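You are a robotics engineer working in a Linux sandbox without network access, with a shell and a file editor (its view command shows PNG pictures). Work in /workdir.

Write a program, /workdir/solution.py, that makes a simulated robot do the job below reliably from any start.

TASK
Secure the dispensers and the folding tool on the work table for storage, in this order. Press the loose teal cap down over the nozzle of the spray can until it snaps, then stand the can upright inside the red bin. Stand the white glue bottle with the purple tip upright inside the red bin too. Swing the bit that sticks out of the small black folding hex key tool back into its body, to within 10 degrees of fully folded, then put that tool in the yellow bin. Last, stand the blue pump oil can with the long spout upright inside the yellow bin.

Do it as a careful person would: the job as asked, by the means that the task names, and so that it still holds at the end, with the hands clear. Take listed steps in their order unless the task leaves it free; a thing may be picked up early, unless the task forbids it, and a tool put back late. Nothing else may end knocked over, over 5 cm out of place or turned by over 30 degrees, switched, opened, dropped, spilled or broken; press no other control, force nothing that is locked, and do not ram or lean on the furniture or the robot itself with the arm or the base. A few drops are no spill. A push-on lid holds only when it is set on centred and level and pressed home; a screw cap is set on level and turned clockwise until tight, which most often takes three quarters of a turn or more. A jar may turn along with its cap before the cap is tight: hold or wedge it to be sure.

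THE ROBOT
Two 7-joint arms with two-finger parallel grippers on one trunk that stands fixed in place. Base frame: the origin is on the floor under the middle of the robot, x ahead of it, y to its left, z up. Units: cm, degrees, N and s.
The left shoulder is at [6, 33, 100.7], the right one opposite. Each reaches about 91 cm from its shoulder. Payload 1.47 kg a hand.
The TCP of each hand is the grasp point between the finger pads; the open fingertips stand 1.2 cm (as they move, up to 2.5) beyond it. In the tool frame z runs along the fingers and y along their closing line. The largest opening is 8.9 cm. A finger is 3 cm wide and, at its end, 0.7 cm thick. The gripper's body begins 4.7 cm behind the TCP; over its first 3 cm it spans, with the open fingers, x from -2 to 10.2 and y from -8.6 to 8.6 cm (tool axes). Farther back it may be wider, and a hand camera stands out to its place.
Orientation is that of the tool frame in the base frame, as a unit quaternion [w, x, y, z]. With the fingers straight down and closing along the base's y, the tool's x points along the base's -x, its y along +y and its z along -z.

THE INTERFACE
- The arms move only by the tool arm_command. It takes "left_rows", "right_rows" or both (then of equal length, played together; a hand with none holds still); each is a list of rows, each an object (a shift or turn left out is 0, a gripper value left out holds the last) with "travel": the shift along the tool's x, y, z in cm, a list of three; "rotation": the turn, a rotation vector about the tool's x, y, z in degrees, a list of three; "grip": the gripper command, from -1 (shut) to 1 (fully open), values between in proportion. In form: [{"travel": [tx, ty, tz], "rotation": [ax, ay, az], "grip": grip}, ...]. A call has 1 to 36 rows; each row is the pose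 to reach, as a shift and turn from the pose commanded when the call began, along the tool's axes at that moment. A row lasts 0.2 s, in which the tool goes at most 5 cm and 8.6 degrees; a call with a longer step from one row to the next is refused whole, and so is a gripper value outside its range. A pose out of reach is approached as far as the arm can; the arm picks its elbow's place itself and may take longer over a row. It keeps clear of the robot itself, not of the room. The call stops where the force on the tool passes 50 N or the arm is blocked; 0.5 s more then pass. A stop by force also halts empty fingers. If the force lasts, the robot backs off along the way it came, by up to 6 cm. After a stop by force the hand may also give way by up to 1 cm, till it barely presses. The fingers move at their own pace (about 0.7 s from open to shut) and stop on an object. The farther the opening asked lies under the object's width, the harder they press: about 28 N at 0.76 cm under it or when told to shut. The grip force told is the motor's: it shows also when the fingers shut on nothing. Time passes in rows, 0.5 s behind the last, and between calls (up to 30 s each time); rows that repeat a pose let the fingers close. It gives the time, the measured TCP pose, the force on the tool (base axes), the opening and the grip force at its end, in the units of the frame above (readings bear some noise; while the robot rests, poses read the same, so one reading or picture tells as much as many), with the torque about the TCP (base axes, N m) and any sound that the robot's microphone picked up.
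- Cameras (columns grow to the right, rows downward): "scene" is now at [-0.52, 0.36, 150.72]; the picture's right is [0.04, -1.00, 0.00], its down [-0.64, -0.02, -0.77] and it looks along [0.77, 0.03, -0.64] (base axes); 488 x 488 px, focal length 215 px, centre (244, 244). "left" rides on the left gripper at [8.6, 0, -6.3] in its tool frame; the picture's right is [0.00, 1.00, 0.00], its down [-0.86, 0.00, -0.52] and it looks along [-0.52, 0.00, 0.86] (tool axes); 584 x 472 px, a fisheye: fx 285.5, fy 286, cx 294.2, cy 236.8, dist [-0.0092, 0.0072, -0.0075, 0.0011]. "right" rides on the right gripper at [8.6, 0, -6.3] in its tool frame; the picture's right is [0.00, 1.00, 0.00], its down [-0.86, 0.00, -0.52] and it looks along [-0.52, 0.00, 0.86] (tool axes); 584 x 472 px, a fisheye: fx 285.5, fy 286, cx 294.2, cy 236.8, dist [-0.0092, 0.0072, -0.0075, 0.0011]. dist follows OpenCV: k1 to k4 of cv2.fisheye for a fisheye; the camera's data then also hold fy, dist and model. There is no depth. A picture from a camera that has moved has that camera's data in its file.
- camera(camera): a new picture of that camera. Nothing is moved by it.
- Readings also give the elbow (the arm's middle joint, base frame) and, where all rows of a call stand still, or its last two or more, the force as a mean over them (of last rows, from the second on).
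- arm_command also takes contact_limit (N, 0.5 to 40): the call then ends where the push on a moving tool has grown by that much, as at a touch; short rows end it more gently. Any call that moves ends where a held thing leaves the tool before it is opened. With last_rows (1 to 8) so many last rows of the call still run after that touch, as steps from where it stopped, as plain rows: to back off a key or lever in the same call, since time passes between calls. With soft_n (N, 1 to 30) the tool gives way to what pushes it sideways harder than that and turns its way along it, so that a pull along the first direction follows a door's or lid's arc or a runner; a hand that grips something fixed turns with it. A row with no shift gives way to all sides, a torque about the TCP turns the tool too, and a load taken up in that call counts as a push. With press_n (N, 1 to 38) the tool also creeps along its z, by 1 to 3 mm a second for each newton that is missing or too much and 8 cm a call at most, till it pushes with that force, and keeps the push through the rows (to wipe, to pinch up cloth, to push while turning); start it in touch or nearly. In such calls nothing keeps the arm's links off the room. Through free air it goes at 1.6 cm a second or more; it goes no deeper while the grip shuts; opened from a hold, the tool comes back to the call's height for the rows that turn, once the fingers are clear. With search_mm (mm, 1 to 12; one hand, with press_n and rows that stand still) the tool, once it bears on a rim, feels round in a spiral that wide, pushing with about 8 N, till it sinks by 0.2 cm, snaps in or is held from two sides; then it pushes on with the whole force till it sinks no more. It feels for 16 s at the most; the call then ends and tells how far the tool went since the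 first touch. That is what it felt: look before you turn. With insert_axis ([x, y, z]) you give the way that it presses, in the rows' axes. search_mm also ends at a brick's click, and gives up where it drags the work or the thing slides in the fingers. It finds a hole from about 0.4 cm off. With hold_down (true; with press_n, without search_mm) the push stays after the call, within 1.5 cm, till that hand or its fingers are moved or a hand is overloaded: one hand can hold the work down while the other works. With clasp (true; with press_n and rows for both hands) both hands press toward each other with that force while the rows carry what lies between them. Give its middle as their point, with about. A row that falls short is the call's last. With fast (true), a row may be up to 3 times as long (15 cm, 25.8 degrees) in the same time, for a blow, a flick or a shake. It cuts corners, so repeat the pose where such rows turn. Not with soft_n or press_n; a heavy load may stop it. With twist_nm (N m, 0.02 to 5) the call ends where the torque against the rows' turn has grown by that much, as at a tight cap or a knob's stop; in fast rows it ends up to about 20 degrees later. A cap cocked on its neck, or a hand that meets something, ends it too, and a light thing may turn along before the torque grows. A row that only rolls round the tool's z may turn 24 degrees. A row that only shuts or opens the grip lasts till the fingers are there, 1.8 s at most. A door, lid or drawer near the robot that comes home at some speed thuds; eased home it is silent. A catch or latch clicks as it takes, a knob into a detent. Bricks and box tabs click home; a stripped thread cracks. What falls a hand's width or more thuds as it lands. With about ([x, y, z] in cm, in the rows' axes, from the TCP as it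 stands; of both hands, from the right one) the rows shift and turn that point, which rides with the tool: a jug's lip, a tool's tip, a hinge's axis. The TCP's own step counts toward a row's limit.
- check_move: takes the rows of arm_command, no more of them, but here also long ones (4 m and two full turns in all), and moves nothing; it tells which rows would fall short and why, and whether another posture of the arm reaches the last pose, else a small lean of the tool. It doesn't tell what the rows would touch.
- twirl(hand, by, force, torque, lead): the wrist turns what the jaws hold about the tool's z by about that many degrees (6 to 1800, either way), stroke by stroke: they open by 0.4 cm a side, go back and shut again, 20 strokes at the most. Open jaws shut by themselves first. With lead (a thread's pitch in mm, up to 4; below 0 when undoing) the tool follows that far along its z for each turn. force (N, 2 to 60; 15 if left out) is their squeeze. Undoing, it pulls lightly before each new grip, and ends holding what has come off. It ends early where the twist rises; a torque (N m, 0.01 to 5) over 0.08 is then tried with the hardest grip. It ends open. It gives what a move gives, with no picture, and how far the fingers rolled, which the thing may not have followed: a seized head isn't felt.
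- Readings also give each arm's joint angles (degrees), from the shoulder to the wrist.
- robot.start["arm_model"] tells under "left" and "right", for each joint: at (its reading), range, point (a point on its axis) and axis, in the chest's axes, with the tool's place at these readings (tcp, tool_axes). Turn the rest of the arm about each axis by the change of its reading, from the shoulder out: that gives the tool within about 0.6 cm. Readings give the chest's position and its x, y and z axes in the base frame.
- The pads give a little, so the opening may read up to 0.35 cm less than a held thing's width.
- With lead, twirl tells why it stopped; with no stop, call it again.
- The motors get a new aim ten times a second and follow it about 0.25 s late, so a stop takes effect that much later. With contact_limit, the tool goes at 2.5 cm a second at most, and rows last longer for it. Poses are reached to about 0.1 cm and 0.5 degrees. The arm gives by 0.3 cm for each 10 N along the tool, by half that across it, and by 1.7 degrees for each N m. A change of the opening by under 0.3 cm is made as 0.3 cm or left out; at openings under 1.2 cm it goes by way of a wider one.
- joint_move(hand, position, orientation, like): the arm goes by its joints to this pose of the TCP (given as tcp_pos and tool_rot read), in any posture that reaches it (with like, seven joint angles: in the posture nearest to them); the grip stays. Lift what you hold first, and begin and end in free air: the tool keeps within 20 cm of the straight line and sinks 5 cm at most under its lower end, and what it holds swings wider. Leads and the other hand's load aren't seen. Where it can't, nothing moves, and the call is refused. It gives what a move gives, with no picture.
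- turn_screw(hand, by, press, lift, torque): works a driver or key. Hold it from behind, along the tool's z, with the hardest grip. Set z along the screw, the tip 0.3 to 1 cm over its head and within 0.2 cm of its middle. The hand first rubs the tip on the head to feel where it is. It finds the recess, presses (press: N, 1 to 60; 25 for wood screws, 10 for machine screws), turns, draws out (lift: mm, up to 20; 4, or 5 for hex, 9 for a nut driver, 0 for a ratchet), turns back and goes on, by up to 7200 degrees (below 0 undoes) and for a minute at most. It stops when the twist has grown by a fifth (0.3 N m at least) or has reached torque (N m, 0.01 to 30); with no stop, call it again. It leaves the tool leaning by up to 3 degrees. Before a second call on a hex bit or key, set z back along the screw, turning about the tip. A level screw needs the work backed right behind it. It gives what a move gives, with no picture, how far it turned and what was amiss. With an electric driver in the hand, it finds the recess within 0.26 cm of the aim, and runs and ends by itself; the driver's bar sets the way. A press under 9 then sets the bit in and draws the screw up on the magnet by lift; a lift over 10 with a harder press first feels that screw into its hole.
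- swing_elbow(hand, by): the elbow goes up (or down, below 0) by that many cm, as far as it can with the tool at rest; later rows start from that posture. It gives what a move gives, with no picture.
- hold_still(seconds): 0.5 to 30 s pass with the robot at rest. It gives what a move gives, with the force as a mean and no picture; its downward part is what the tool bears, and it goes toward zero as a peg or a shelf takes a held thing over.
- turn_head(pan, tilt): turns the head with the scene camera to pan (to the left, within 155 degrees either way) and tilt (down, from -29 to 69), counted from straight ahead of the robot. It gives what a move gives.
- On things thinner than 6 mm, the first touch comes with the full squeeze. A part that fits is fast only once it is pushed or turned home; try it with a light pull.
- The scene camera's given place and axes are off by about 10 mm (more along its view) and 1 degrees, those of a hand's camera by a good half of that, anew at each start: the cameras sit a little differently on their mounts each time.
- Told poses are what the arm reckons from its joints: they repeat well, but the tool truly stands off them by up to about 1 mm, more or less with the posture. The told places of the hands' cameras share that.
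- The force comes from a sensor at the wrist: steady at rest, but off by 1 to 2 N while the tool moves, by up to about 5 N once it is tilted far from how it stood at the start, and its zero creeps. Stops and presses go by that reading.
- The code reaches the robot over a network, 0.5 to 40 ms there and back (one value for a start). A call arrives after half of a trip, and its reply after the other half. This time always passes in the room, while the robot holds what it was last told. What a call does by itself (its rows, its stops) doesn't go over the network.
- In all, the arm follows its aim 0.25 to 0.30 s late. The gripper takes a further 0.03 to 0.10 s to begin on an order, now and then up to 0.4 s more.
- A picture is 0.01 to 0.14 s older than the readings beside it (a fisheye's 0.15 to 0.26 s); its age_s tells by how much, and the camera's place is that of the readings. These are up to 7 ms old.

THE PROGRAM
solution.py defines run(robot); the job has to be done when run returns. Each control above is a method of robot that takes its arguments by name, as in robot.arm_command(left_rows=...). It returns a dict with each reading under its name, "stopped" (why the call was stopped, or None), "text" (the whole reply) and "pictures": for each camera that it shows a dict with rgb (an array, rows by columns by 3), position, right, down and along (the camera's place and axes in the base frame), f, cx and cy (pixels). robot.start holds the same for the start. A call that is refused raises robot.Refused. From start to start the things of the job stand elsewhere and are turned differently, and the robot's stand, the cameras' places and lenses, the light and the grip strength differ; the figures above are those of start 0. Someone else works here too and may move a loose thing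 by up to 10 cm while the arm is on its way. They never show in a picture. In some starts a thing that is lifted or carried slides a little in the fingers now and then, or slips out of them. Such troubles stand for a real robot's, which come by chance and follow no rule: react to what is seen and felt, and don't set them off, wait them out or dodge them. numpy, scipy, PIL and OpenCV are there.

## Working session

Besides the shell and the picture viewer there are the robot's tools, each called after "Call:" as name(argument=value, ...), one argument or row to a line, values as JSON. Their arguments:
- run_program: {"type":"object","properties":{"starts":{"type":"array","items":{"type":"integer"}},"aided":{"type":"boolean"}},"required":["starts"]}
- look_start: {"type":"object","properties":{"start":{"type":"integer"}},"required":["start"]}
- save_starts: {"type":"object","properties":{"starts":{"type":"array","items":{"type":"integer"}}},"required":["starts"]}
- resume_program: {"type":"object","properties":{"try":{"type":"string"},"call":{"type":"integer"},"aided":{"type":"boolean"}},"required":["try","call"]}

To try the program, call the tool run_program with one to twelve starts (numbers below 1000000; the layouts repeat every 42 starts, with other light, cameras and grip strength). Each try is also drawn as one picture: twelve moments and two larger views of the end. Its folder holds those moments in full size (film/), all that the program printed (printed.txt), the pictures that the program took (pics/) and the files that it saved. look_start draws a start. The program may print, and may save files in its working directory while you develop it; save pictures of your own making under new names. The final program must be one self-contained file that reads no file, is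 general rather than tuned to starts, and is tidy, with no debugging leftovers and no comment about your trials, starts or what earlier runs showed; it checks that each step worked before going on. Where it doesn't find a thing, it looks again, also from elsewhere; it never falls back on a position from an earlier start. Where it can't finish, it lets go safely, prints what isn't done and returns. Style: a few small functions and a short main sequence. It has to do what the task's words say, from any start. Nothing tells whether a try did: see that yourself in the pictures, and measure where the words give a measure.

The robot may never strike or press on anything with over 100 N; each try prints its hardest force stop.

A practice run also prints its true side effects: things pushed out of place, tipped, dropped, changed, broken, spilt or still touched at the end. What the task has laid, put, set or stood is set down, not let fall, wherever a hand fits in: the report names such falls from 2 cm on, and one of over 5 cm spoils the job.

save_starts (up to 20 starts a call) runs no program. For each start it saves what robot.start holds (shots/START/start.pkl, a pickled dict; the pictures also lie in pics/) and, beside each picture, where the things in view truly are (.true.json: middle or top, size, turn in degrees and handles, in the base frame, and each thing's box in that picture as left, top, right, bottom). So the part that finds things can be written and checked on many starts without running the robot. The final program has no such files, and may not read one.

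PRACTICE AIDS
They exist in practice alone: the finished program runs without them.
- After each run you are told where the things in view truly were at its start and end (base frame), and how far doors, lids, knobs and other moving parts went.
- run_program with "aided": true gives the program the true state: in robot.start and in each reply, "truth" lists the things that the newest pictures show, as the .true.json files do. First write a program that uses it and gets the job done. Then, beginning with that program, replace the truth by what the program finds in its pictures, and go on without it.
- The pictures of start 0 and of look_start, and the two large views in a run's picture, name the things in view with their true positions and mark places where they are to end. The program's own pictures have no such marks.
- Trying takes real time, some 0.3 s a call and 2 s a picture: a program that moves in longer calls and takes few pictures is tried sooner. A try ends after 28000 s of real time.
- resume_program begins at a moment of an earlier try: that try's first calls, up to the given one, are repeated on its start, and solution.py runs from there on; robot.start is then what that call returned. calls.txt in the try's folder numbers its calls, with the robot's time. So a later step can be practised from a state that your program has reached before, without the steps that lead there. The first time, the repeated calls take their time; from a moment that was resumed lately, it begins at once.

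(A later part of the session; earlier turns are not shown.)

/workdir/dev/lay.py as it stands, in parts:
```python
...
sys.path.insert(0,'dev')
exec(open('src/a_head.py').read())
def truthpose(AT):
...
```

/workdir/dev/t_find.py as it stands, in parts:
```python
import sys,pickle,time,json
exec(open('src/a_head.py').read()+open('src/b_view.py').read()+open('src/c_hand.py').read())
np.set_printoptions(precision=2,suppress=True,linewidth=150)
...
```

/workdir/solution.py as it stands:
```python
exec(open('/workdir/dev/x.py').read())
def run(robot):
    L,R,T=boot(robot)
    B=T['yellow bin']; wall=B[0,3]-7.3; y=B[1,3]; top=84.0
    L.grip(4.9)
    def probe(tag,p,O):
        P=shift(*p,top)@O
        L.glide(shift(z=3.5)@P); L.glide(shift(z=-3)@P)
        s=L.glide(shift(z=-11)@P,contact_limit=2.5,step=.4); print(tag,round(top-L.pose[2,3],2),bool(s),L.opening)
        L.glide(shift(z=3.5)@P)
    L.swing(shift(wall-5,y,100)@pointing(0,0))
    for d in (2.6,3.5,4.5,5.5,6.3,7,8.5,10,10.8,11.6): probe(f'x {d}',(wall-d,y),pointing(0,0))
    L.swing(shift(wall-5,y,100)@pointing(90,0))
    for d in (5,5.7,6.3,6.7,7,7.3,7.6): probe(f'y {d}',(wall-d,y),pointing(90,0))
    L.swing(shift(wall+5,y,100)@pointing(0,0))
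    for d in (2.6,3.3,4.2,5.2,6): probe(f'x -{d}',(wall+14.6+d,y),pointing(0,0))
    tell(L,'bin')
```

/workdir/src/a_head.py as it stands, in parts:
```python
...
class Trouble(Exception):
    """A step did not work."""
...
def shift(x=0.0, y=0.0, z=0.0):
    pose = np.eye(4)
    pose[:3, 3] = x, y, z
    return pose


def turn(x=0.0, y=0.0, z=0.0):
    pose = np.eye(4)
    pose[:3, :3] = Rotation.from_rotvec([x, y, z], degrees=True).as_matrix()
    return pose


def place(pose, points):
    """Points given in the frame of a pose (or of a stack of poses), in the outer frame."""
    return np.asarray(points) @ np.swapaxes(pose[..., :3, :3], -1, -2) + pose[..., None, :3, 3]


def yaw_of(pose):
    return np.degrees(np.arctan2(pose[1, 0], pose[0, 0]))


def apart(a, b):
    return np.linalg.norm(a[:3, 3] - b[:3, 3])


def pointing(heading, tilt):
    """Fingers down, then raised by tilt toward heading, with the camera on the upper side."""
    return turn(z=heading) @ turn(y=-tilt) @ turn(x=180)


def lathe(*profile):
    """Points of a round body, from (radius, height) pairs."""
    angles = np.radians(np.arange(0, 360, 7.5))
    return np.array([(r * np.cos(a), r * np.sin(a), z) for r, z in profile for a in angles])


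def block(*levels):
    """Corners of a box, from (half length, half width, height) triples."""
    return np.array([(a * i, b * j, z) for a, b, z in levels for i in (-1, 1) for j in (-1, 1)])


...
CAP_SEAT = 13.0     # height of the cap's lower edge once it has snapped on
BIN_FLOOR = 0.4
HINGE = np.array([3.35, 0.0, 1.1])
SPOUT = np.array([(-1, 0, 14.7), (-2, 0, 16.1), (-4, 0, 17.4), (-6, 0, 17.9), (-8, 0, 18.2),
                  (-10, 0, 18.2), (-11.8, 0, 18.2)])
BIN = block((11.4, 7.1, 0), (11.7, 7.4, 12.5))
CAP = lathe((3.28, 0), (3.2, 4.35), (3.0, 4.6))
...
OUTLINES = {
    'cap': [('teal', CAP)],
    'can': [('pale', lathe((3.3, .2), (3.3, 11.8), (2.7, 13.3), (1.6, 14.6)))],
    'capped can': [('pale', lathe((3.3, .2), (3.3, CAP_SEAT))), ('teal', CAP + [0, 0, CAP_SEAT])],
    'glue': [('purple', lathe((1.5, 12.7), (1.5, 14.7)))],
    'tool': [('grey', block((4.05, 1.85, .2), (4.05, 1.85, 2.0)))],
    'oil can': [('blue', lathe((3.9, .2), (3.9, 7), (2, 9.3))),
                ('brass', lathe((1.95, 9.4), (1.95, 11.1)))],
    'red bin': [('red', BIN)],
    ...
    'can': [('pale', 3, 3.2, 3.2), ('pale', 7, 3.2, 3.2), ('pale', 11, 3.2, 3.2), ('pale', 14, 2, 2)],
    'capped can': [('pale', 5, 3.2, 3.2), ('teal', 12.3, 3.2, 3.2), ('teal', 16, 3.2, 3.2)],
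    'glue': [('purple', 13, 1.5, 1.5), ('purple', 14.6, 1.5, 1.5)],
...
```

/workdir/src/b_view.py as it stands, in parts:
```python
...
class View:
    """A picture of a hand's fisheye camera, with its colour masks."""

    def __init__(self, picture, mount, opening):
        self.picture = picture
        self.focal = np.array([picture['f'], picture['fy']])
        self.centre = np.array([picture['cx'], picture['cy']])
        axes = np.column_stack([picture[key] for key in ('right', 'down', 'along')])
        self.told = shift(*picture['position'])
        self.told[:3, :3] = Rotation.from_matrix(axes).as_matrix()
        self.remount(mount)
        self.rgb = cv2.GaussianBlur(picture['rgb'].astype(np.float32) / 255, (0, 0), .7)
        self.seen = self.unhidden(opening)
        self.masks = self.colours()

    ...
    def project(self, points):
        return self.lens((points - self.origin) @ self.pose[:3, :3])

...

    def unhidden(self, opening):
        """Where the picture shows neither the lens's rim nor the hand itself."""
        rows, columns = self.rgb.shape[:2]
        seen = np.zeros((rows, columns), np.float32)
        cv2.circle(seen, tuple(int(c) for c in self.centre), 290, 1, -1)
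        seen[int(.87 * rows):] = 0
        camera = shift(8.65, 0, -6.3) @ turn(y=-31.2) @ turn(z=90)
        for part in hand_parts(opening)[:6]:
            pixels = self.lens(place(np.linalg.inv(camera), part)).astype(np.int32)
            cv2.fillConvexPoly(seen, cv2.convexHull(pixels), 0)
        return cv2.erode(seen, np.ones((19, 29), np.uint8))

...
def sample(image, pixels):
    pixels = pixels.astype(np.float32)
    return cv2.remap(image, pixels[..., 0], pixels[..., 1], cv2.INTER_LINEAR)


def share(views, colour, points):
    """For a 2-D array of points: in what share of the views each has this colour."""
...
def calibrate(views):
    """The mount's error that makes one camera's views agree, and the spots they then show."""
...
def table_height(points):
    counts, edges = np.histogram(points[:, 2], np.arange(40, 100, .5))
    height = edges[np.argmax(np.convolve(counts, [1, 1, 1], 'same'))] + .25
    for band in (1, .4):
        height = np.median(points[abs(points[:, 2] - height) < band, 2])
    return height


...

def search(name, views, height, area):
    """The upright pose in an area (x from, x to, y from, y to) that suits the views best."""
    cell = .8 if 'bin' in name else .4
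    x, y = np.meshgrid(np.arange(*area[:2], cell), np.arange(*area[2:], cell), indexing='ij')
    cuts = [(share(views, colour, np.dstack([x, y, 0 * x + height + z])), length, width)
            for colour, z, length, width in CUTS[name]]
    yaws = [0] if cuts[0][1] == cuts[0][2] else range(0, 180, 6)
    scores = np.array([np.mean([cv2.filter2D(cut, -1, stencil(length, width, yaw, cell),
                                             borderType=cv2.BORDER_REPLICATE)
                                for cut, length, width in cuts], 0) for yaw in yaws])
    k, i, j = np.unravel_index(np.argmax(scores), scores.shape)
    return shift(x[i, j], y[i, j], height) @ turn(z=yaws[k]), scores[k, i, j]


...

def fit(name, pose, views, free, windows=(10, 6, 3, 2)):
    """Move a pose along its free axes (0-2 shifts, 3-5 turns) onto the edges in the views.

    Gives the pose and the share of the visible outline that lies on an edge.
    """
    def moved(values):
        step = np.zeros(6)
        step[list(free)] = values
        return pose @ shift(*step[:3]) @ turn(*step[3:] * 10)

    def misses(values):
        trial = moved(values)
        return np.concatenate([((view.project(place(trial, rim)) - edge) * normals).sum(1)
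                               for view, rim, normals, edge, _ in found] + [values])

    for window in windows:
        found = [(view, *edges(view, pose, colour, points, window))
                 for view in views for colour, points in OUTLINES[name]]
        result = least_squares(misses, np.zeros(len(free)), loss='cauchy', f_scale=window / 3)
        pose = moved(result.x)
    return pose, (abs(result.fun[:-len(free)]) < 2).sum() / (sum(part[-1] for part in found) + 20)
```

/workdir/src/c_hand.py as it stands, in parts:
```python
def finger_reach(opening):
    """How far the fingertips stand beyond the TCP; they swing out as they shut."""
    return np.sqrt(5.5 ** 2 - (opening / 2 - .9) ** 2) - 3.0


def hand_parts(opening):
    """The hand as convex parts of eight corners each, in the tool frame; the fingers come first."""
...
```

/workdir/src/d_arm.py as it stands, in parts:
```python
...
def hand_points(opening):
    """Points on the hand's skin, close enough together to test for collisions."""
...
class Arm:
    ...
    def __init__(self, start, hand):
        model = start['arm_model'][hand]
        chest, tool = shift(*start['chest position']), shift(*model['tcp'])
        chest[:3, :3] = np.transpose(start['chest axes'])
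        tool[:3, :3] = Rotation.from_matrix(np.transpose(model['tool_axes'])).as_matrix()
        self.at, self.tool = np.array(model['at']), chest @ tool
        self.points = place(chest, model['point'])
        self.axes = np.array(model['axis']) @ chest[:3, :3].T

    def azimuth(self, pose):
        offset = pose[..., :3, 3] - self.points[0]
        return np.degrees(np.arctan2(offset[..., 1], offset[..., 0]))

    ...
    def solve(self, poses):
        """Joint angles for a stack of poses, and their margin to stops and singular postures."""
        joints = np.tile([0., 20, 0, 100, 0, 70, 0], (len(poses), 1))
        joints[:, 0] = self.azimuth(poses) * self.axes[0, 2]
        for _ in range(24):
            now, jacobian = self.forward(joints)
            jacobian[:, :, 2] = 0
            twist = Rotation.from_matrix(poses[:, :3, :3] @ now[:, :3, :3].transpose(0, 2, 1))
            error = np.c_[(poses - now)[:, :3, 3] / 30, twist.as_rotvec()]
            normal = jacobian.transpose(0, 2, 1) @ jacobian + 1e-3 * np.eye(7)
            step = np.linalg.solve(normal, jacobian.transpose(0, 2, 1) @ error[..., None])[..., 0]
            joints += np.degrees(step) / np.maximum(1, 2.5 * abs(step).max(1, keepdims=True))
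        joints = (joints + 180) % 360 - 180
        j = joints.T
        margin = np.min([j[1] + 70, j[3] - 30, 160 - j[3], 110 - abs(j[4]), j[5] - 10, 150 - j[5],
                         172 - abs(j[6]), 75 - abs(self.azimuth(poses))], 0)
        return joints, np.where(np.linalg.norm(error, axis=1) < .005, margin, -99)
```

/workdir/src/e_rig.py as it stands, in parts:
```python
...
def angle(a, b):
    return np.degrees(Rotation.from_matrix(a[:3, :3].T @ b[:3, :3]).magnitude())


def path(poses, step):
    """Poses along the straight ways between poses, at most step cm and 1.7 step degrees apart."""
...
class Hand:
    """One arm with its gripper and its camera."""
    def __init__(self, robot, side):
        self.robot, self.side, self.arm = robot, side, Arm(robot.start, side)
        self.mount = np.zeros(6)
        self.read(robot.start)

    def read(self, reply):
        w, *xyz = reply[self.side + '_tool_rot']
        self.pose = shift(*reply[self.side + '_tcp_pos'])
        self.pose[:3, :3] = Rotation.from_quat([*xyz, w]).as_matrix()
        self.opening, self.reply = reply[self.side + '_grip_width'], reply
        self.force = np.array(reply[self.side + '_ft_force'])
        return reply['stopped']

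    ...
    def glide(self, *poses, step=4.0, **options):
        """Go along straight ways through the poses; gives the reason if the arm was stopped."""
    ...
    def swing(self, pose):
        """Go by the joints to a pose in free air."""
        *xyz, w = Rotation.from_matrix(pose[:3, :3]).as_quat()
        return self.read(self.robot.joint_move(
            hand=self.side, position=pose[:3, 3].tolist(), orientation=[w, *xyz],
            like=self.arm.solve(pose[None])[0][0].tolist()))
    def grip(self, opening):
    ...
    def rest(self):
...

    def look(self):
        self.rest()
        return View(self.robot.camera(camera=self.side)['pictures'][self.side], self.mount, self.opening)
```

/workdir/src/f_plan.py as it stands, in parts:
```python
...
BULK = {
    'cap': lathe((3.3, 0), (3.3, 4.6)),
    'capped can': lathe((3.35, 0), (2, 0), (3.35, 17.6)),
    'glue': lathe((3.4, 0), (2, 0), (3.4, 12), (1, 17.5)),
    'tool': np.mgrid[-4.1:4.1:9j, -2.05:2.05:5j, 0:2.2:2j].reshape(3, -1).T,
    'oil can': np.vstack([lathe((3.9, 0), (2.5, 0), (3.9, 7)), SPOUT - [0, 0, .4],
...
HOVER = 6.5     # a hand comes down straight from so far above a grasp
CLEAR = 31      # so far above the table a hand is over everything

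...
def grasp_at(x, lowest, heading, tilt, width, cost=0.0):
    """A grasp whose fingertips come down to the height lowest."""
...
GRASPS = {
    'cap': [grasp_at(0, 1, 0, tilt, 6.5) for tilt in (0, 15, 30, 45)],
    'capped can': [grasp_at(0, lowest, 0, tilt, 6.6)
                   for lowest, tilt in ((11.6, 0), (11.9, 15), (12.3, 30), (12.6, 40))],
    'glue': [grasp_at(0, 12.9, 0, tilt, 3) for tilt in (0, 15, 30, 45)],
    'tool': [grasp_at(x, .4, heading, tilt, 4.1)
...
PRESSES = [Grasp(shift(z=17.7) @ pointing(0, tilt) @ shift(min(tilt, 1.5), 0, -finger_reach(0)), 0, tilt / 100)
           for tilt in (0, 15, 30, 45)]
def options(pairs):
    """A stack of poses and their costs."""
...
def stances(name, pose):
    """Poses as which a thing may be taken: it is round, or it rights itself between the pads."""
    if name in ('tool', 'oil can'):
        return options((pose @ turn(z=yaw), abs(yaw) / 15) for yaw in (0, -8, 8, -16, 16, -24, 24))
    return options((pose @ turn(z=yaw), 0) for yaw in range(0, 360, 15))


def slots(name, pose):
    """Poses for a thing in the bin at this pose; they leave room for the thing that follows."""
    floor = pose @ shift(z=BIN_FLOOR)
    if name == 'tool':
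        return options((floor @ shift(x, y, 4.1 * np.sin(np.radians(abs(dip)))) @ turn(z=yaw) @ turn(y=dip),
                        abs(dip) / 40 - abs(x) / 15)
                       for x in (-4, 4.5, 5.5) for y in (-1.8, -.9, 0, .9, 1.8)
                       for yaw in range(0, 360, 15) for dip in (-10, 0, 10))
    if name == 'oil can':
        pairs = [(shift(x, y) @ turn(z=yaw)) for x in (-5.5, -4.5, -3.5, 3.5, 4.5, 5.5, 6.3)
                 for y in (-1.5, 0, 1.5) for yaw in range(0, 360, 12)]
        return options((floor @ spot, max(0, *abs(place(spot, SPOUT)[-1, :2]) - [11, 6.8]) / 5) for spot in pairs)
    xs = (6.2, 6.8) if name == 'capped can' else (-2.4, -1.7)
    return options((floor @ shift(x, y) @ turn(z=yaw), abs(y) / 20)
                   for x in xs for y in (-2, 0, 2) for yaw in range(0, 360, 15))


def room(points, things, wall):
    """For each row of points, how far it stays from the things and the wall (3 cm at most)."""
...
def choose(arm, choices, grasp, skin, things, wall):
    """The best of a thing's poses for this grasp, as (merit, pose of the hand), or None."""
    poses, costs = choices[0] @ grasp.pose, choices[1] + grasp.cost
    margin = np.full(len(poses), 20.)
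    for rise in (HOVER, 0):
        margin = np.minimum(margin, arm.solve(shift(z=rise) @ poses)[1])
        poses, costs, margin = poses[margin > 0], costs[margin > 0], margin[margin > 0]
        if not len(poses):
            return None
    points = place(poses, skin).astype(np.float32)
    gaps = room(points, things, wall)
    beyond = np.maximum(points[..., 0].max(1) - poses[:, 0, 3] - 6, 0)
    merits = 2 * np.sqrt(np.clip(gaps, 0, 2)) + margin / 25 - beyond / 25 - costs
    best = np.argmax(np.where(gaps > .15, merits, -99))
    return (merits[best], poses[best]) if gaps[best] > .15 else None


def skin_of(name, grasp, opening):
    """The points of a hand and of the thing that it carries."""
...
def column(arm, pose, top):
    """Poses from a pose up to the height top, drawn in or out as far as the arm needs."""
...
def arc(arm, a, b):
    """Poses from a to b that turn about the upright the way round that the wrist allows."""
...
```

```bash
cd /workdir; python - <<'E'
s=open('src/d_arm.py').read()
s=s.replace("172 - abs(j[6]), 75 - abs(self.azimuth(poses))], 0)","172 - abs(j[6]), 2 * (22 + self.sign * poses[:, 1, 3])], 0)")
s=s.replace("        self.axes = np.array(model['axis']) @ chest[:3, :3].T\n","        self.axes = np.array(model['axis']) @ chest[:3, :3].T\n        self.sign = np.sign(self.points[0, 1])\n")
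open('src/d_arm.py','w').write(s)

s=open('src/a_head.py').read()
s=s.replace("""                ('brass', lathe((1.95, 9.4), (1.95, 11.1)))],""","""                ('brass', lathe((1.95, 9.4), (1.95, 11.1))),
                ('brass', tube(*SPOUT[:2])), ('brass', tube(*SPOUT[3::2]))],""")
s=s.replace('''def block(''','''def tube(a, b):
    """Points of a piece of the oil can's spout."""
    ball = lathe(*((.38 * np.cos(t), .38 * np.sin(t)) for t in np.linspace(-1.5, 1.5, 7)))[::4]
    return np.vstack([ball + a, ball + b])


def block(''')
s=s.replace("lathe((3.3, .2), (3.3, 11.8), (2.7, 13.3), (1.6, 14.6))","lathe((3.3, .2), (3.3, 12.6), (2.7, 13.6), (1.6, 14.6))")
s=s.replace("('teal', 12.3, 3.2, 3.2), ('teal', 16, 3.2, 3.2)","('teal', 13.5, 3.2, 3.2), ('teal', 17.3, 3.2, 3.2)")
open('src/a_head.py','w').write(s)

s=open('src/b_view.py').read()
s=s.replace("def __init__(self, picture, mount, opening):","def __init__(self, picture, mount, opening, load=None):")
s=s.replace("        self.seen = self.unhidden(opening)\n","        self.seen = self.unhidden(opening, load)\n")
s=s.replace('''    def unhidden(self, opening):
        """Where the picture shows neither the lens's rim nor the hand itself."""''','''    def unhidden(self, opening, load):
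        """Where the picture shows neither the lens's rim nor the hand or the points of its load."""''')
s=s.replace("for part in hand_parts(opening)[:6]:","for part in [*hand_parts(opening)[:6], *([] if load is None else [load])]:")
s=s.replace('''def search(name, views, height, area):
    """The upright pose in an area (x from, x to, y from, y to) that suits the views best."""''','''def search(name, views, height, area, taken):
    """The upright pose in an area (x from, x to, y from, y to) that suits the views best."""''')
s=s.replace("    k, i, j = np.unravel","    for pose in taken:\n        scores[:, np.hypot(x - pose[0, 3], y - pose[1, 3]) < 4.5] = -1\n    k, i, j = np.unravel")
s=s.replace("    return shift(x[i, j], y[i, j], height) @ turn(z=yaws[k]), scores[k, i, j]","    return shift(x[i, j], y[i, j], height) @ turn(z=yaws[k])")
s+='''


def bit_sign(views, pose):
    """How plainly the views show a thin pale line where the tool's bit would stick out."""
    x, y = np.mgrid[4.9:7.6:.2, -1.2:1.21:.08]
    lines = []
    for view in views:
        pixels = view.project(place(pose, np.dstack([x, y, 0 * x + 1])))
        rgb = sample(view.rgb, pixels)
        paleness = rgb.min(2) / (rgb.max(2) + .05) * sample(view.seen, pixels)
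        lines.append(np.median(paleness - np.median(paleness, 1, keepdims=True), 0).max())
    return 5 * np.mean(lines)


def facing(name, pose, views):
    """How well the views agree with the way that a thing is turned."""
    if name == 'tool':
        return bit_sign(views, pose)
    if name == 'oil can':
        return share(views, 'brass', place(pose, np.linspace(SPOUT[:-1], SPOUT[1:], 4))).mean()
    y, z = np.mgrid[-4:4.1, 9.5:12.1:.5]
    return share(views, name.split()[0], place(pose, np.dstack([0 * y - 11.5, y, z]))).mean()


def recognise(name, views, height, area, taken, expected=None):
    """A thing's pose in the views, and the share of its outline that they show there."""
    free = (0, 1) if name in ROUND else (0, 1, 5)
    pose = search(name, views, height, area, taken)
    if name == 'oil can':
        pose = fit(name, pose, views, (0, 1), parts=1)[0]
        pose = max((pose @ turn(z=yaw) for yaw in range(0, 360, 2)), key=lambda p: facing(name, p, views))
        free = (0, 1, 3, 4, 5)
    fits = [fit(name, guess, views, free) for guess in (pose, expected) if guess is not None]
    pose, quality = max(fits, key=lambda found: found[1])
    if name == 'tool' or 'bin' in name:
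        pose = max(pose, pose @ turn(z=180), key=lambda p: facing(name, p, views)
                   + (expected is not None and .1 * (angle(p, expected) < 45)))
    return pose, quality
'''
s=s.replace("def fit(name, pose, views, free, windows=(10, 6, 3, 2)):","def fit(name, pose, views, free, parts=None, windows=(10, 6, 3, 2)):")
s=s.replace("for colour, points in OUTLINES[name]]","for colour, points in OUTLINES[name][:parts]]")
open('src/b_view.py','w').write(s)

s=open('src/a_head.py').read()
s=s.replace("BIN_FLOOR = 0.4\n","BIN_FLOOR = 0.4\nROUND = ('cap', 'can', 'capped can', 'glue')\nTARGETS = {'cap': 'can', 'capped can': 'red bin', 'glue': 'red bin', 'tool': 'yellow bin',\n           'oil can': 'yellow bin'}\n")
open('src/a_head.py','w').write(s)

s=open('src/e_rig.py').read()
s=s.replace("        self.mount = np.zeros(6)\n","        self.mount, self.heard = np.zeros(6), ''\n        self.load = None    # the name of what the hand holds, and its grasp\n")
s=s.replace("        return reply['stopped']","        self.heard += reply['text'].partition('heard:')[2]\n        return reply['stopped']")
s=s.replace("""    def look(self):
        self.rest()
        return View(self.robot.camera(camera=self.side)['pictures'][self.side], self.mount, self.opening)
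""","""    def look(self, hidden=None):
        self.rest()
        picture = self.robot.camera(camera=self.side)['pictures'][self.side]
        return View(picture, self.mount, self.opening, hidden)
""")
open('src/e_rig.py','w').write(s)

s=open('src/f_plan.py').read()
s=s.replace("    'capped can': lathe((3.35, 0)","    'can': lathe((3.35, 0), (2, 0), (3.35, 13), (1, 16.2)),\n    'capped can': lathe((3.35, 0)")
s=s.replace("    'capped can': [grasp_at(0, lowest","    'can': [grasp_at(0, 10.3, 0, tilt, 6.6) for tilt in (0, 20)],\n    'capped can': [grasp_at(0, lowest")
s=s.replace("CLEAR = 31 ","CLEAR = 27 ")
s=s.replace('''    """Poses for a thing in the bin at this pose; they leave room for the thing that follows."""
''','''    """Poses for a thing on or in its target; they leave room for the thing that follows."""
    if name == 'cap':
        return stances(name, pose @ shift(z=CAP_SEAT))
''')
s=s.replace("for yaw in range(0, 360, 15))\n\n\ndef slots","for yaw in range(0, 360, 10))\n\n\ndef slots")
s=s.replace("gaps > .15","gaps > .35").replace("gaps[best] > .15","gaps[best] > .35")
open('src/f_plan.py','w').write(s)
E
cat > src/g_bench.py <<'E'


# ---------------------------------------------------------------- the work table

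# Poses of the left hand for an overview: position, heading and tilt. The right one mirrors them.
OVERVIEW = [((54, 12, 107), -45, 15), ((58, 14, 106), -30, 50), ((62, 28, 106), 45, 10),
            ((56, 44, 107), 35, 42), ((48, 33, 112), 0, 25)]
WHOLE_TABLE = (15, 105, -75, 70)
SEEN = .3       # the share of its outline that must show for a thing to count as found


class Bench:
    """The two hands and what is known of the table before them."""

    def __init__(self, robot):
        self.hands = Hand(robot, 'left'), Hand(robot, 'right')
        self.things, self.height, self.wall, self.free = {}, None, None, None

    def other(self, hand):
        return self.hands[hand is self.hands[0]]

    def park(self, hand):
        pose = shift(36, 42 * hand.arm.sign, 112) @ pointing(15 * hand.arm.sign, 5)
        if apart(hand.pose, pose) > 2:
            hand.swing(pose)

    def overview(self, hand):
        self.park(self.other(hand))
        views = []
        for (x, y, z), heading, tilt in OVERVIEW:
            hand.swing(shift(x, y * hand.arm.sign, z) @ pointing(heading * hand.arm.sign, tilt))
            views.append(hand.look())
        return views

    def survey(self):
        """Calibrate the cameras, measure the table and get a first idea of where things are."""
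        for hand in self.hands:
            hand.glide(shift(z=max(0, 112 - hand.pose[2, 3])) @ hand.pose)
        views, points = [], []
        for hand in self.hands:
            own = self.overview(hand)
            hand.mount, seen = calibrate(own)
            views, points = views + own, points + [seen]
        self.height = table_height(np.vstack(points))
        for name in ('red bin', 'yellow bin', 'oil can', 'glue', 'cap', 'can', 'tool'):
            self.things[name] = recognise(name, views, self.height, WHOLE_TABLE, self.taken(name))[0]
        self.measure_top(views)

    def measure_top(self, views):
        """Find the wall beyond the table's right edge, and the spots that are free of clutter."""
        x, y = np.mgrid[10:110., -90:80.]
        bare = share(views, 'wood', np.dstack([x, y, 0 * x + self.height])) > .35
        top = cv2.morphologyEx(bare.astype(np.uint8), cv2.MORPH_OPEN, np.ones((7, 7), np.uint8))
        _, labels, sizes, _ = cv2.connectedComponentsWithStats(top)
        top = labels == 1 + np.argmax(sizes[1:, cv2.CC_STAT_AREA])
        self.wall = np.percentile([row[on].min() for row, on in zip(y, top) if on.any()], 20) - 7
        for pose in self.taken(None):
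            bare |= np.hypot(x - pose[0, 3], y - pose[1, 3]) < 5
        free = cv2.erode(bare.astype(np.uint8), cv2.getStructuringElement(cv2.MORPH_ELLIPSE, (13, 13)))
        self.free = np.dstack([x, y])[::3, ::3][free[::3, ::3] > 0]

    def taken(self, name):
        """The poses of the small things other than this one."""
        return [pose for other, pose in self.things.items() if other != name and 'bin' not in other]

    def without(self, *names):
        return {name: pose for name, pose in self.things.items() if name not in names}

    def spot(self, name, views, radius):
        """A thing's pose if the views show it within a radius of where it was, else None."""
        x, y, z = self.things[name][:3, 3]
        area = x - radius, x + radius, y - radius, y + radius
        pose, quality = recognise(name, views, z, area, [] if 'bin' in name else self.taken(name),
                                  self.things[name])
        return pose if quality > SEEN else None

    def note(self, name, pose):
        """Take down a thing's new pose; what is in a bin goes along with it."""
        motion = pose @ np.linalg.inv(self.things[name])
        if 'bin' in name and angle(pose, self.things[name]) < 90:
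            for other in [other for other in self.things if self.inside(other, name)]:
                self.things[other] = upright(other, motion @ self.things[other])
        self.things[name] = pose

    def inside(self, name, container):
        x, y, _ = (np.linalg.inv(self.things[container]) @ self.things[name])[:3, 3]
        return name != container and abs(x) < 10 and abs(y) < 6

    def views_over(self, pose, hand, aside):
        """Two views down on a place, taken so far to either side of it."""
        self.park(self.other(hand))
        views = []
        for side in (aside, -aside):
            over = shift(*pose[:2, 3], self.height + CLEAR) @ turn(z=hand.arm.azimuth(pose))
            poses = np.array([over @ shift(-back, side) @ pointing(0, tilt)
                              for back in (3, 9, 15, -4, 22) for tilt in (28, 15, 42, 0)])
            poses[:, 1, 3] = np.maximum(poses[:, 1, 3], self.wall + 11)
            hand.swing(poses[np.argmax(np.minimum(hand.arm.solve(poses)[1], 8))])
            views.append(hand.look())
        return views

    def locate(self, name):
        """Find a thing anew: where it was, from farther apart, then anywhere on the table."""
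        hand = self.hands[int(self.things[name][1, 3] < -2)]
        pose = self.spot(name, self.views_over(self.things[name], hand, 6), 15)
        if pose is None:
            pose = self.spot(name, self.views_over(self.things[name], hand, 12), 25)
        if pose is None:
            pose = self.spot(name, self.overview(self.other(hand)) + self.overview(hand), 70)
        if pose is None:
            raise Trouble(f'the {name} cannot be found')
        self.note(name, pose)


def upright(name, pose):
    return shift(*pose[:3, 3]) @ turn(z=0 if name in ROUND else yaw_of(pose))
E
cat > src/h_job.py <<'E'


# ---------------------------------------------------------------- picking and placing

class Lost(Trouble):
    """A hand does not hold what it should."""


def spare_spots(bench, name):
    """Poses on the free table between the arms, where either hand can take a thing over."""
    costs = np.hypot(*(bench.free - [48, 8]).T) / 15
    clear = room(np.array([[[x, y, bench.height + 1]] for x, y in bench.free]), bench.without(name), bench.wall)
    best = np.argsort(costs + 9 * (clear < 3))[:30]
    return options((shift(*bench.free[k], bench.height) @ turn(z=yaw), costs[k])
                   for k in best for yaw in range(0, 360, 30))


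def goals(bench, name, home):
    """Poses for a thing at its home or on a spare spot, and the things to keep clear of there."""
    if not home:
        return spare_spots(bench, name), bench.without(name)
    return slots(name, bench.things[TARGETS[name]]), bench.without(name, 'can' * (name == 'cap'))


def plan(bench, name, home):
    """The hand, the grasp and the hand's pose with which a thing can be taken to a goal, or None."""
    choices, around = goals(bench, name, home)
    plans = []
    for hand, grasp in itertools.product(bench.hands, GRASPS[name]):
        start = choose(hand.arm, stances(name, bench.things[name]), grasp, hand_points(grasp.width + 2),
                       bench.without(name), bench.wall)
        end = start and choose(hand.arm, choices, grasp, skin_of(name, grasp, grasp.width + 1),
                               around, bench.wall)
        if end:
            plans.append((start[0] + end[0], hand, grasp, start[1]))
    return max(plans, key=lambda found: found[0])[1:] if plans else None


def come_over(bench, hand, pose, opening):
    """Bring an empty hand from above to hover over a pose."""
    bench.park(bench.other(hand))
    way = column(hand.arm, shift(z=HOVER) @ pose, bench.height + CLEAR)[::-1]
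    hand.swing(way[0])
    hand.grip(opening)
    hand.glide(*way, shift(z=HOVER) @ pose, step=2.5)


def withdraw(bench, hand, pose):
    """Take a hand straight up from a pose and on to where it is over everything."""
    hover = shift(z=HOVER) @ pose
    hand.glide(hover, *column(hand.arm, hover, bench.height + CLEAR), step=2)


def aim(bench, hand, name, pose):
    """Look at a thing from close by and shift a pose with it; None if it has been moved away."""
    was, now = bench.things[name], bench.spot(name, [hand.look()], 12)
    if now is None or apart(was, now) > 1.5 or angle(was, now) > 12:
        return None
    bench.things[name] = now
    return shift(*(now - was)[:3, 3]) @ pose if name in ROUND else now @ np.linalg.inv(was) @ pose


def pick(bench, name, hand, grasp, pose):
    """Grip a thing and lift it a little."""
    come_over(bench, hand, pose, grasp.width + 2)
    aimed = aim(bench, hand, name, pose)
    if aimed is None or hand.glide(shift(z=HOVER) @ aimed) or hand.glide(aimed, step=1, contact_limit=5):
        withdraw(bench, hand, pose if aimed is None else aimed)
        raise Lost(f'the {name} is not where it was seen')
    hand.grip(grasp.width - .5 if name == 'cap' else 0)
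    hand.load = name, grasp
    check_hold(bench, hand)
    hand.glide(shift(z=3) @ aimed, step=1)
    check_hold(bench, hand)


def check_hold(bench, hand):
    """Make sure that the fingers are still on the thing; else take the hand away."""
    name, grasp = hand.load
    if not -.45 < hand.opening - grasp.width < .6:
        x, y = (hand.pose @ np.linalg.inv(grasp.pose))[:2, 3]
        bench.things[name][:2, 3] = x, y
        hand.grip(grasp.width + 1)
        hand.load = None
        withdraw(bench, hand, hand.pose)
        raise Lost(f'the {name} is not in the fingers')


def carry(bench, hand, pose):
    """Carry the load to hover over a pose of the hand, no higher than the way there needs."""
    name, grasp = hand.load
    skin, hover = skin_of(name, grasp, grasp.width), shift(z=HOVER) @ pose
    for top in max(hand.pose[2, 3], hover[2, 3]) + np.arange(.1, 25, 2):
        up, down = column(hand.arm, hand.pose, top), column(hand.arm, hover, top)[::-1]
        across = arc(hand.arm, up[-1], down[0])
        if room(place(np.array(path(across, 1.5)), skin), bench.without(name), -200).min() > 2:
            break
    stopped = hand.glide(*up, *across, *down, hover, step=2.5)
    check_hold(bench, hand)
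    if stopped:
        raise Trouble(f'the arm was stopped while it carried the {name}')


def best_goal(bench, hand, home):
    name, grasp = hand.load
    choices, around = goals(bench, name, home)
    nearness = np.array([angle(hand.pose, pose @ grasp.pose) for pose in choices[0]]) / 1500
    found = choose(hand.arm, (choices[0], choices[1] + nearness), grasp,
                   skin_of(name, grasp, grasp.width + 1), around, bench.wall)
    return found and found[1]


def set_down(bench, hand, pose):
    """Lower the load till it rests and let go; gives False if something is in its way."""
    name, grasp = hand.load
    if not hand.glide(shift(z=2) @ pose, step=1, contact_limit=6):
        hand.glide(shift(z=-1.5) @ pose, step=.25, contact_limit=3)
    check_hold(bench, hand)
    if hand.pose[2, 3] - pose[2, 3] > 3:
        hand.glide(shift(z=4) @ hand.pose, step=1)
        return False
    bench.things[name] = upright(name, pose @ np.linalg.inv(grasp.pose))
    hand.grip(grasp.width + 1)
    hand.load = None
    withdraw(bench, hand, pose)
    return True


def put(bench, hand, home):
    """Put the load at its home if the hand can, else on a spare spot; gives which it was."""
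    name, grasp = hand.load
    for _ in range(4):
        pose = best_goal(bench, hand, home)
        if pose is None and home:
            return put(bench, hand, False)
        if pose is None:
            break
        carry(bench, hand, shift(z=RIM * (home and name != 'cap')) @ pose)
        if home and not follow_target(bench, hand):
            continue
        pose = best_goal(bench, hand, home)
        if pose is not None and not hand.glide(shift(z=hand.pose[2, 3] - pose[2, 3]) @ pose):
            if set_down(bench, hand, pose):
                return home
    raise Trouble(f'there is no way to put the {name} down')


RIM = 8


def follow_target(bench, hand):
    """Look past the load at its target; gives whether that still stands where it stood."""
    name, grasp = hand.load
    target = TARGETS[name]
    view = hand.look(place(np.linalg.inv(grasp.pose), BULK[name]) if name != 'oil can' else None)
    was, now = bench.things[target], bench.spot(target, [view], 13)
    if now is not None:
        bench.note(target, now)
    return now is None or apart(was, now) < 1


def deliver(bench, name, on_the_way=None):
    """Take a thing to its home, by way of a spare spot where one grasp will not do."""
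    for _ in range(6):
        bench.locate(TARGETS[name])
        bench.locate(name)
        direct = plan(bench, name, True)
        found = direct or plan(bench, name, False)
        if found is None:
            raise Trouble(f'no hand can get at the {name}')
        try:
            pick(bench, name, *found)
            if direct and on_the_way:
                on_the_way(bench, found[0])
            if put(bench, found[0], bool(direct)):
                return
        except Lost:
            continue
    raise Trouble(f'the {name} could not be put in its place')


# ---------------------------------------------------------------- the steps of the job

def press_cap(bench):
    """Press on the cap with shut fingers; gives whether it snapped."""
    bench.locate('capped can')
    choices, around = stances('capped can', bench.things['capped can']), bench.without('capped can')
    plans = [(*found, hand) for hand in bench.hands for press in PRESSES
             if (found := choose(hand.arm, choices, press, hand_points(0), around, bench.wall))]
    if not plans:
        raise Trouble('no hand can get at the cap')
    _, pose, hand = max(plans, key=lambda found: found[0])
    come_over(bench, hand, pose, 0)
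    aimed, hand.heard = aim(bench, hand, 'capped can', pose), ''
    if aimed is not None:
        pose = aimed
        hand.glide(shift(z=2) @ pose)
        for force in (16, 12):
            if 'snap' not in hand.heard:
                hand.glide(shift(z=-3) @ pose, step=.15, contact_limit=force)
    withdraw(bench, hand, pose)
    return 'snap' in hand.heard


def cap_can(bench):
    deliver(bench, 'cap')
    del bench.things['cap']
    bench.things['capped can'] = bench.things.pop('can')
    if not (press_cap(bench) or press_cap(bench)):
        raise Trouble('the cap does not snap')


def fingertip(ahead, up, rise):
    """The pushing hand in the tool's frame, its tips at this place from the hinge."""
    return shift(*HINGE) @ shift(ahead, 0, up) @ turn(y=rise - 90) @ turn(z=180) @ shift(z=-finger_reach(0))


SWEEP = np.array([fingertip(*tip) for tip in (
    (8, 3.4, 25), (3.2, 3.4, 25), (3.2, 0, 25), (2.9, -1.3, 27), (2.3, -2.3, 30), (1.2, -3, 35),
    (0, -3.2, 40), (-1.8, -3.1, 50), (-3.6, -2.7, 60))])


def folding_pose(bench, holder):
    """Where in the air both hands are at ease with the tool."""
    sign, grasp = holder.arm.sign, holder.load[1]
    frames = np.array([shift(x, 0, bench.height + 42) @ pointing(sign * heading, tilt) @ turn(z=roll)
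                       for x in (45, 52) for heading in range(-130, -49, 20)
                       for tilt in range(30, 91, 15) for roll in range(0, 360, 30)])
    frames = frames @ np.linalg.inv(grasp.pose)
    margins = [holder.arm.solve(frames @ grasp.pose)[1]]
    for pose in SWEEP[0], SWEEP[-1], shift(z=-5) @ SWEEP[-1]:
        margins += [bench.other(holder).arm.solve(frames @ pose)[1],
                    2 * (place(frames @ pose, hand_parts(0).reshape(-1, 3))[..., 2].min(1) - bench.height - 22)]
    return frames[np.argmax(np.min(margins, 0))]


def fold(bench, holder):
    """Sweep the bit round into the body with the other hand's shut fingertips."""
    pusher, grasp = bench.other(holder), holder.load[1]
    frame = folding_pose(bench, holder)
    withdraw(bench, holder, holder.pose)
    lifted = holder.pose
    holder.swing(frame @ grasp.pose)
    check_hold(bench, holder)
    pusher.grip(0)
    pusher.swing(frame @ shift(6, 0, -3) @ SWEEP[0])
    pusher.look()
    pusher.glide(*frame @ SWEEP, step=.7, contact_limit=8)
    pusher.glide(frame @ shift(z=3) @ SWEEP[-1], step=.2, contact_limit=4)
    print('DEPTH', (np.linalg.inv(frame) @ pusher.pose @ np.linalg.inv(SWEEP[-1]))[:3, 3])
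    pusher.glide(frame @ shift(z=-5) @ SWEEP[-1], frame @ shift(10, 0, -7) @ SWEEP[-3], frame @ shift(6, 0, -3) @ SWEEP[0])
    pusher.look()
    pusher.grip(9)
    bench.park(pusher)
    holder.swing(shift(45, 20 * holder.arm.sign, bench.height + CLEAR + 3) @ turn(z=yaw_of(np.linalg.inv(grasp.pose) @ pointing(0, 0))) @ shift(*-grasp.pose[:3, 3]) @ grasp.pose)
    check_hold(bench, holder)


def stow(bench, name, on_the_way=None):
    deliver(bench, name, on_the_way)
    bench.locate(name)
    if not bench.inside(name, TARGETS[name]):
        raise Trouble(f'the {name} is not in the {TARGETS[name]}')


def run(robot):
    bench = Bench(robot)
    steps = [('finding the things', Bench.survey),
             ('capping the spray can', cap_can),
             ('standing the can in the red bin', lambda bench: stow(bench, 'capped can')),
             ('standing the glue in the red bin', lambda bench: stow(bench, 'glue')),
             ('folding the tool and putting it in the yellow bin', lambda bench: stow(bench, 'tool', fold)),
             ('standing the oil can in the yellow bin', lambda bench: stow(bench, 'oil can'))]
    for done, (_, step) in enumerate(steps):
        try:
            step(bench)
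        except (Trouble, robot.Refused) as trouble:
            print(f'Stopped: {trouble}. Not done:', '; '.join(what for what, _ in steps[done:]))
            return
    for hand in bench.hands:
        bench.park(hand)
E
cat > dev/log.py <<'E'
# development logging, wrapped round the program's functions
import pickle,time,traceback
np.set_printoptions(precision=2,suppress=True,linewidth=150)
LOG=open('log.txt','w'); TRUTH={}; REC=[]; NOW=[0]; CALLS=[0]
def lg(*a):
    print(f'[{CALLS[0]} {NOW[0]:.0f}s]',*a,file=LOG,flush=True)
def tname(t):
    n=t['name']
    if n=='parts bin': return 'yellow bin' if t['centre'][1]>20 else 'red bin'
    return {'lid':'cap','contact cleaner can':'can','glue bottle':'glue','oil can':'oil can','folding hex key tool':'tool'}.get(n)
def tpose(n):
    t=TRUTH.get('can' if n=='capped can' else n)
    if not t: return None
    P=shift(*t['centre'][:2],t['foot_top_z'][0])@turn(z=t['yaw'])
    return P@{'oil can':shift(2.9),'tool':turn(z=90),'red bin':turn(z=-90),'yellow bin':turn(z=-90)}.get(n,np.eye(4))
class Spy:
    def __init__(s,r): s.r=r; s.start=r.start; s.Refused=r.Refused; s.note(r.start,'start')
    def note(s,o,k):
        NOW[0]=o.get('time_s',NOW[0])
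        for t in o.get('truth') or []:
            if t['name'].startswith('fold-out'): TRUTH['bit']=t
            if 'centre' in t and 'size' in t and tname(t): TRUTH[tname(t)]=t
        st=o.get('stopped'); hd=o['text'].partition('heard:')[2].strip()
        if st and 'changed by as much' not in st or hd: lg('  !!',k,st and st[:150],hd)
        for w in ('short','out of reach'):
            if w in o['text']: lg('  !! text',[l for l in o['text'].split('\n') if w in l][0][:200]); break
    def __getattr__(s,k):
        def f(**kw):
            try: o=getattr(s.r,k)(**kw)
            except s.r.Refused as e: CALLS[0]+=1; lg('  !! refused',k,str(e)[:300]); raise
            CALLS[0]+=1; s.note(o,k); return o
        return f
_View=View.__init__
def _vi(s,picture,mount,opening,load=None):
    _View(s,picture,mount,opening,load); s.args=(picture,np.array(mount),opening,load); s.call=CALLS[0]
View.__init__=_vi
_rem=View.remount
def _rm(s,m): _rem(s,m); s.mount=np.array(m)
View.remount=_rm
_rec=recognise
def recognise(name,views,height,area,taken,expected=None):
    p,q=_rec(name,views,height,area,taken,expected); T=tpose(name); e=''
    if T is not None: e=f"err {(p-T)[:2,3]}"+('' if name in ROUND else f" {(yaw_of(p)-yaw_of(T)+180)%360-180:.1f}")+f" ttilt {TRUTH['can' if name=='capped can' else name]['tilt']}"
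    f='' if name in ROUND else f"face {facing(name,p,views):.2f}/{facing(name,p@turn(z=180),views):.2f} yaw {yaw_of(p):.0f} tilt {np.degrees(np.arccos(min(1,p[2,2]))):.0f}"
    lg(f'  see {name} n{len(views)} q {q:.2f} {p[:3,3]}',f,'' if expected is None else f'moved {apart(p,expected):.1f}',e)
    REC.append(dict(name=name,calls=[v.call for v in views],height=height,area=area,taken=taken,expected=expected,true=T,truth=dict(TRUTH),pose=p,q=q))
    for v in views: VIEWS[v.call]=(v.args[0],v.mount,*v.args[2:])
    return p,q
VIEWS={}
def wrap(name,fmt=None):
    f=globals()[name]
    def g(*a,**k):
        t=time.process_time()
        try: r=f(*a,**k)
        except Exception as e:
            lg(name,'raised',repr(e)); raise
        lg(name,fmt(r,*a) if fmt else '',f'({time.process_time()-t:.0f}s)'); return r
    globals()[name]=g
def hs(h): return f"{h.side[0]} {h.pose[:3,3]} w {h.opening} F {h.force} q {np.round(h.reply[h.side+'_joint angles']).astype(int)}"
def gi(n,g): return [k for k,x in enumerate(GRASPS[n]) if x.pose is g.pose]
wrap('plan',lambda r,b,n,home:f"{n} home={home} "+(f"{r[0].side} grasp {gi(n,r[1])} gap {room(place(r[2],hand_points(r[1].width+2))[None],b.without(n),b.wall)[0]:.1f}" if r else 'NONE'))
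wrap('pick',lambda r,b,n,h,*a:hs(h)); wrap('carry',lambda r,b,h,*a:hs(h)); wrap('set_down',lambda r,b,h,*a:f'{r} {hs(h)}')
wrap('press_cap',lambda r,*a:str(r)); wrap('fold',lambda r,*a:str(TRUTH.get('bit',{}).get('now')))
_ch=check_hold
def check_hold(b,h):
    n,g=h.load; T=tpose(n)
    lg('  hold',n,h.side[0],'w',h.opening,'F',h.force,'z',round(h.pose[2,3]-g.pose[2,3]-b.height,2))
    return _ch(b,h)
_sv=Bench.survey
def _s(b):
    _sv(b); lg('height',round(b.height,2),'wall',b.wall,'free',len(b.free),[h.mount for h in b.hands])
Bench.survey=_s
_run=run
def run(robot):
    t=time.time()
    try: _run(Spy(robot))
    except Exception: traceback.print_exc(file=LOG); LOG.flush(); raise
    finally:
        lg('real',round(time.time()-t)); pickle.dump((REC,VIEWS),open('rec.pkl','wb'))
E
cat > dev/build.sh <<'E'
#!/bin/bash
# build.sh dev|final
cd /workdir; cat src/*.py > solution.py
[ "$1" = dev ] && { echo; echo; cat dev/log.py; } >> solution.py
python -m pyflakes solution.py 2>/dev/null; python -m py_compile solution.py && wc -l solution.py
E
chmod +x dev/build.sh; dev/build.sh dev
```

```text
1149 solution.py
```

Call:
run_program(
  starts=[1],
  aided=true,
)

```text
start 1: the program ran to its end; ended at 129 s after 94 calls; force stops 0; side effects: none; picture: runs/015_start1/film.png
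truly, at the start (base frame, cm): contact cleaner can middle [52.3, 4.5, 79.6], turned 19.0 degrees; parts bin top [55.5, -14.3, 71.9], turned 98.0 degrees; glue bottle middle [50.0, -35.5, 80.2], turned -84.0 degrees; folding hex key tool middle [65.1, 10.7, 72.6], turned -23.0 degrees; parts bin middle [55.6, 39.3, 77.7], turned 123.0 degrees; oil can middle [52.4, -55.2, 80.8], turned 89.0 degrees; parts bin top [55.6, 39.3, 71.9], turned 123.0 degrees; lid middle [52.0, 18.0, 73.8], turned 90.0 degrees; parts bin middle [55.5, -14.3, 77.7], turned 98.0 degrees
truly, at the end (base frame, cm): contact cleaner can middle [52.3, 4.5, 79.6], turned 19.0 degrees; parts bin top [55.5, -14.3, 71.9], turned 98.0 degrees; glue bottle middle [50.0, -35.5, 80.2], turned -84.0 degrees; fold-out cross-head bit middle [67.3, 15.5, 72.5], turned to 178.0 degrees (shut 0.0, open 180.0); folding hex key tool middle [65.1, 10.7, 72.6], turned -23.0 degrees; parts bin middle [55.6, 39.3, 77.7], turned 123.0 degrees; oil can middle [52.4, -55.2, 80.8], turned 89.0 degrees; parts bin top [55.6, 39.3, 71.9], turned 123.0 degrees; lid middle [52.9, 4.5, 86.9], turned 53.0 degrees; four millimetre hex key middle [63.4, 9.2, 72.7], turned to 0.0 degrees (shut 0.0, open 180.0); five millimetre hex key middle [64.0, 8.9, 72.7], turned to 0.0 degrees (shut 0.0, open 180.0); six millimetre hex key middle [64.8, 8.6, 72.7], turned to 0.0 degrees (shut 0.0, open 180.0); parts bin middle [55.5, -14.3, 77.7], turned 98.0 degrees; two millimetre hex key middle [65.1, 13.0, 72.6], turned to 0.0 degrees (shut 0.0, open 180.0); three millimetre hex key middle [66.8, 12.3, 72.6], turned to 0.0 degrees (shut 0.0, open 180.0); spare nozzle wheel middle [47.1, -13.5, 72.4], turned 98.0 degrees
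truly, parts that move: fold-out cross-head bit turns from 0 (shut) to 180 (open) degrees: 178 at the start, 178 to 178 on the way, 178 at the end; five millimetre hex key turns from 0 (shut) to 180 (open) degrees: 0 at the start, 0 to 0 on the way, 0 at the end; six millimetre hex key turns from 0 (shut) to 180 (open) degrees: 0 at the start, 0 to 0 on the way, 0 at the end; four millimetre hex key turns from 0 (shut) to 180 (open) degrees: 0 at the start, 0 to 0 on the way, 0 at the end; hand vacuum switch turns from -11 (shut) to 11 (open) degrees: -11 at the start, -11 to -11 on the way, -11 at the end; dust cup release button slides from 0 (shut) to 3 (open) mm: -0 at the start, -0 to -0 on the way, -0 at the end; fan rotor turns from 0 (shut) to 360 (open) degrees: -0 at the start, -0 to -0 on the way, -0 at the end; three millimetre hex key turns from 0 (shut) to 180 (open) degrees: 0 at the start, 0 to 0 on the way, 0 at the end
Stopped: the cap does not snap. Not done: capping the spray can; standing the can in the red bin; standing the glue in the red bin; folding the tool and putting it in the yellow bin; standing the oil can in the yellow bin
```

```bash
cd /workdir; cat runs/015_start1/log.txt; wc -l src/*
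```

```text
[34 39s]   see red bin n10 q 0.73 [ 55.56 -14.43  71.6 ] face 0.97/0.00 yaw 8 tilt 0  err [ 0.06 -0.13] -0.1 ttilt 0
[34 39s]   see yellow bin n10 q 0.80 [55.51 39.37 71.6 ] face 0.95/0.04 yaw 33 tilt 0  err [-0.09  0.07] 0.2 ttilt 0
[34 39s]   see oil can n10 q 0.72 [ 52.51 -52.51  71.6 ] face 0.85/0.14 yaw 90 tilt 1  err [ 0.06 -0.21] 1.3 ttilt 0
[34 39s]   see glue n10 q 0.94 [ 49.92 -35.58  71.6 ]   err [-0.08 -0.08] ttilt 0
[34 39s]   see cap n10 q 0.86 [52.   18.02 71.6 ]   err [0.   0.02] ttilt 0
[34 39s]   see can n10 q 0.71 [52.25  4.48 71.6 ]   err [-0.05 -0.02] ttilt 0
[34 39s]   see tool n10 q 0.60 [65.37 11.58 71.6 ] face 0.60/0.04 yaw 68 tilt 0  err [0.27 0.88] 1.0 ttilt 1
[34 39s] height 71.6 wall -80.0 free 303 [array([-0.31, -0.  , -0.18,  0.57, -0.3 ,  1.11]), array([-0.18,  0.33, -0.36,  0.03, -0.25,  0.39])]
[41 48s]   see can n2 q 0.55 [52.25  4.53 71.6 ]  moved 0.1 err [-0.05  0.03] ttilt 0
[47 53s]   see cap n2 q 0.90 [51.96 18.05 71.6 ]  moved 0.1 err [-0.04  0.05] ttilt 0
[47 53s] plan cap home=True left grasp [0] gap 2.5 (1s)
[52 62s]   see cap n1 q 0.45 [51.87 17.97 71.6 ]  moved 0.1 err [-0.13 -0.03] ttilt 0
[55 67s]   hold cap l w 6.26 F [-0.1  0.2  0.6] z 0.07
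[56 68s]   hold cap l w 6.26 F [ 0.1  0.1 -0.2] z 2.93
[56 68s] pick l [51.82 18.01 77.5 ] w 6.26 F [ 0.1  0.1 -0.2] q [  18   20    1  126    0   34 -122] (0s)
[57 74s]   hold cap l w 6.26 F [0.1 0.  0.2] z 19.54
[57 74s] carry l [52.36  4.54 94.11] w 6.26 F [0.1 0.  0.2] q [  22   15   10  102   -3   63 -146] (0s)
[59 74s]   see can n1 q 0.60 [52.62  4.6  71.6 ]  moved 0.4 err [0.32 0.1 ] ttilt 0
[62 80s]   hold cap l w 6.51 F [-0.2 -0.1  1.2] z 13.16
[64 83s] set_down True l [52.63  4.67 98.64] w 7.46 F [0.  0.  0.2] q [  24   14    9   96   -2   70 -147] (0s)
[70 90s]   see capped can n2 q 0.65 [52.72  4.57 71.6 ]  moved 0.1 err [0.42 0.07] ttilt 0
[75 97s]   see capped can n1 q 0.61 [52.72  4.51 71.6 ]  moved 0.1 err [0.42 0.01] ttilt 0
[79 107s] press_cap False (1s)
[85 113s]   see capped can n2 q 0.52 [52.87  4.56 71.6 ]  moved 0.2 err [0.57 0.06] ttilt 0
[90 119s]   see capped can n1 q 0.55 [52.78  4.49 71.6 ]  moved 0.1 err [ 0.48 -0.01] ttilt 0
[94 129s] press_cap False (1s)
[94 129s] real 169
  109 src/a_head.py
  256 src/b_view.py
   24 src/c_hand.py
   63 src/d_arm.py
   72 src/e_rig.py
  147 src/f_plan.py
  116 src/g_bench.py
  281 src/h_job.py
 1068 total
```

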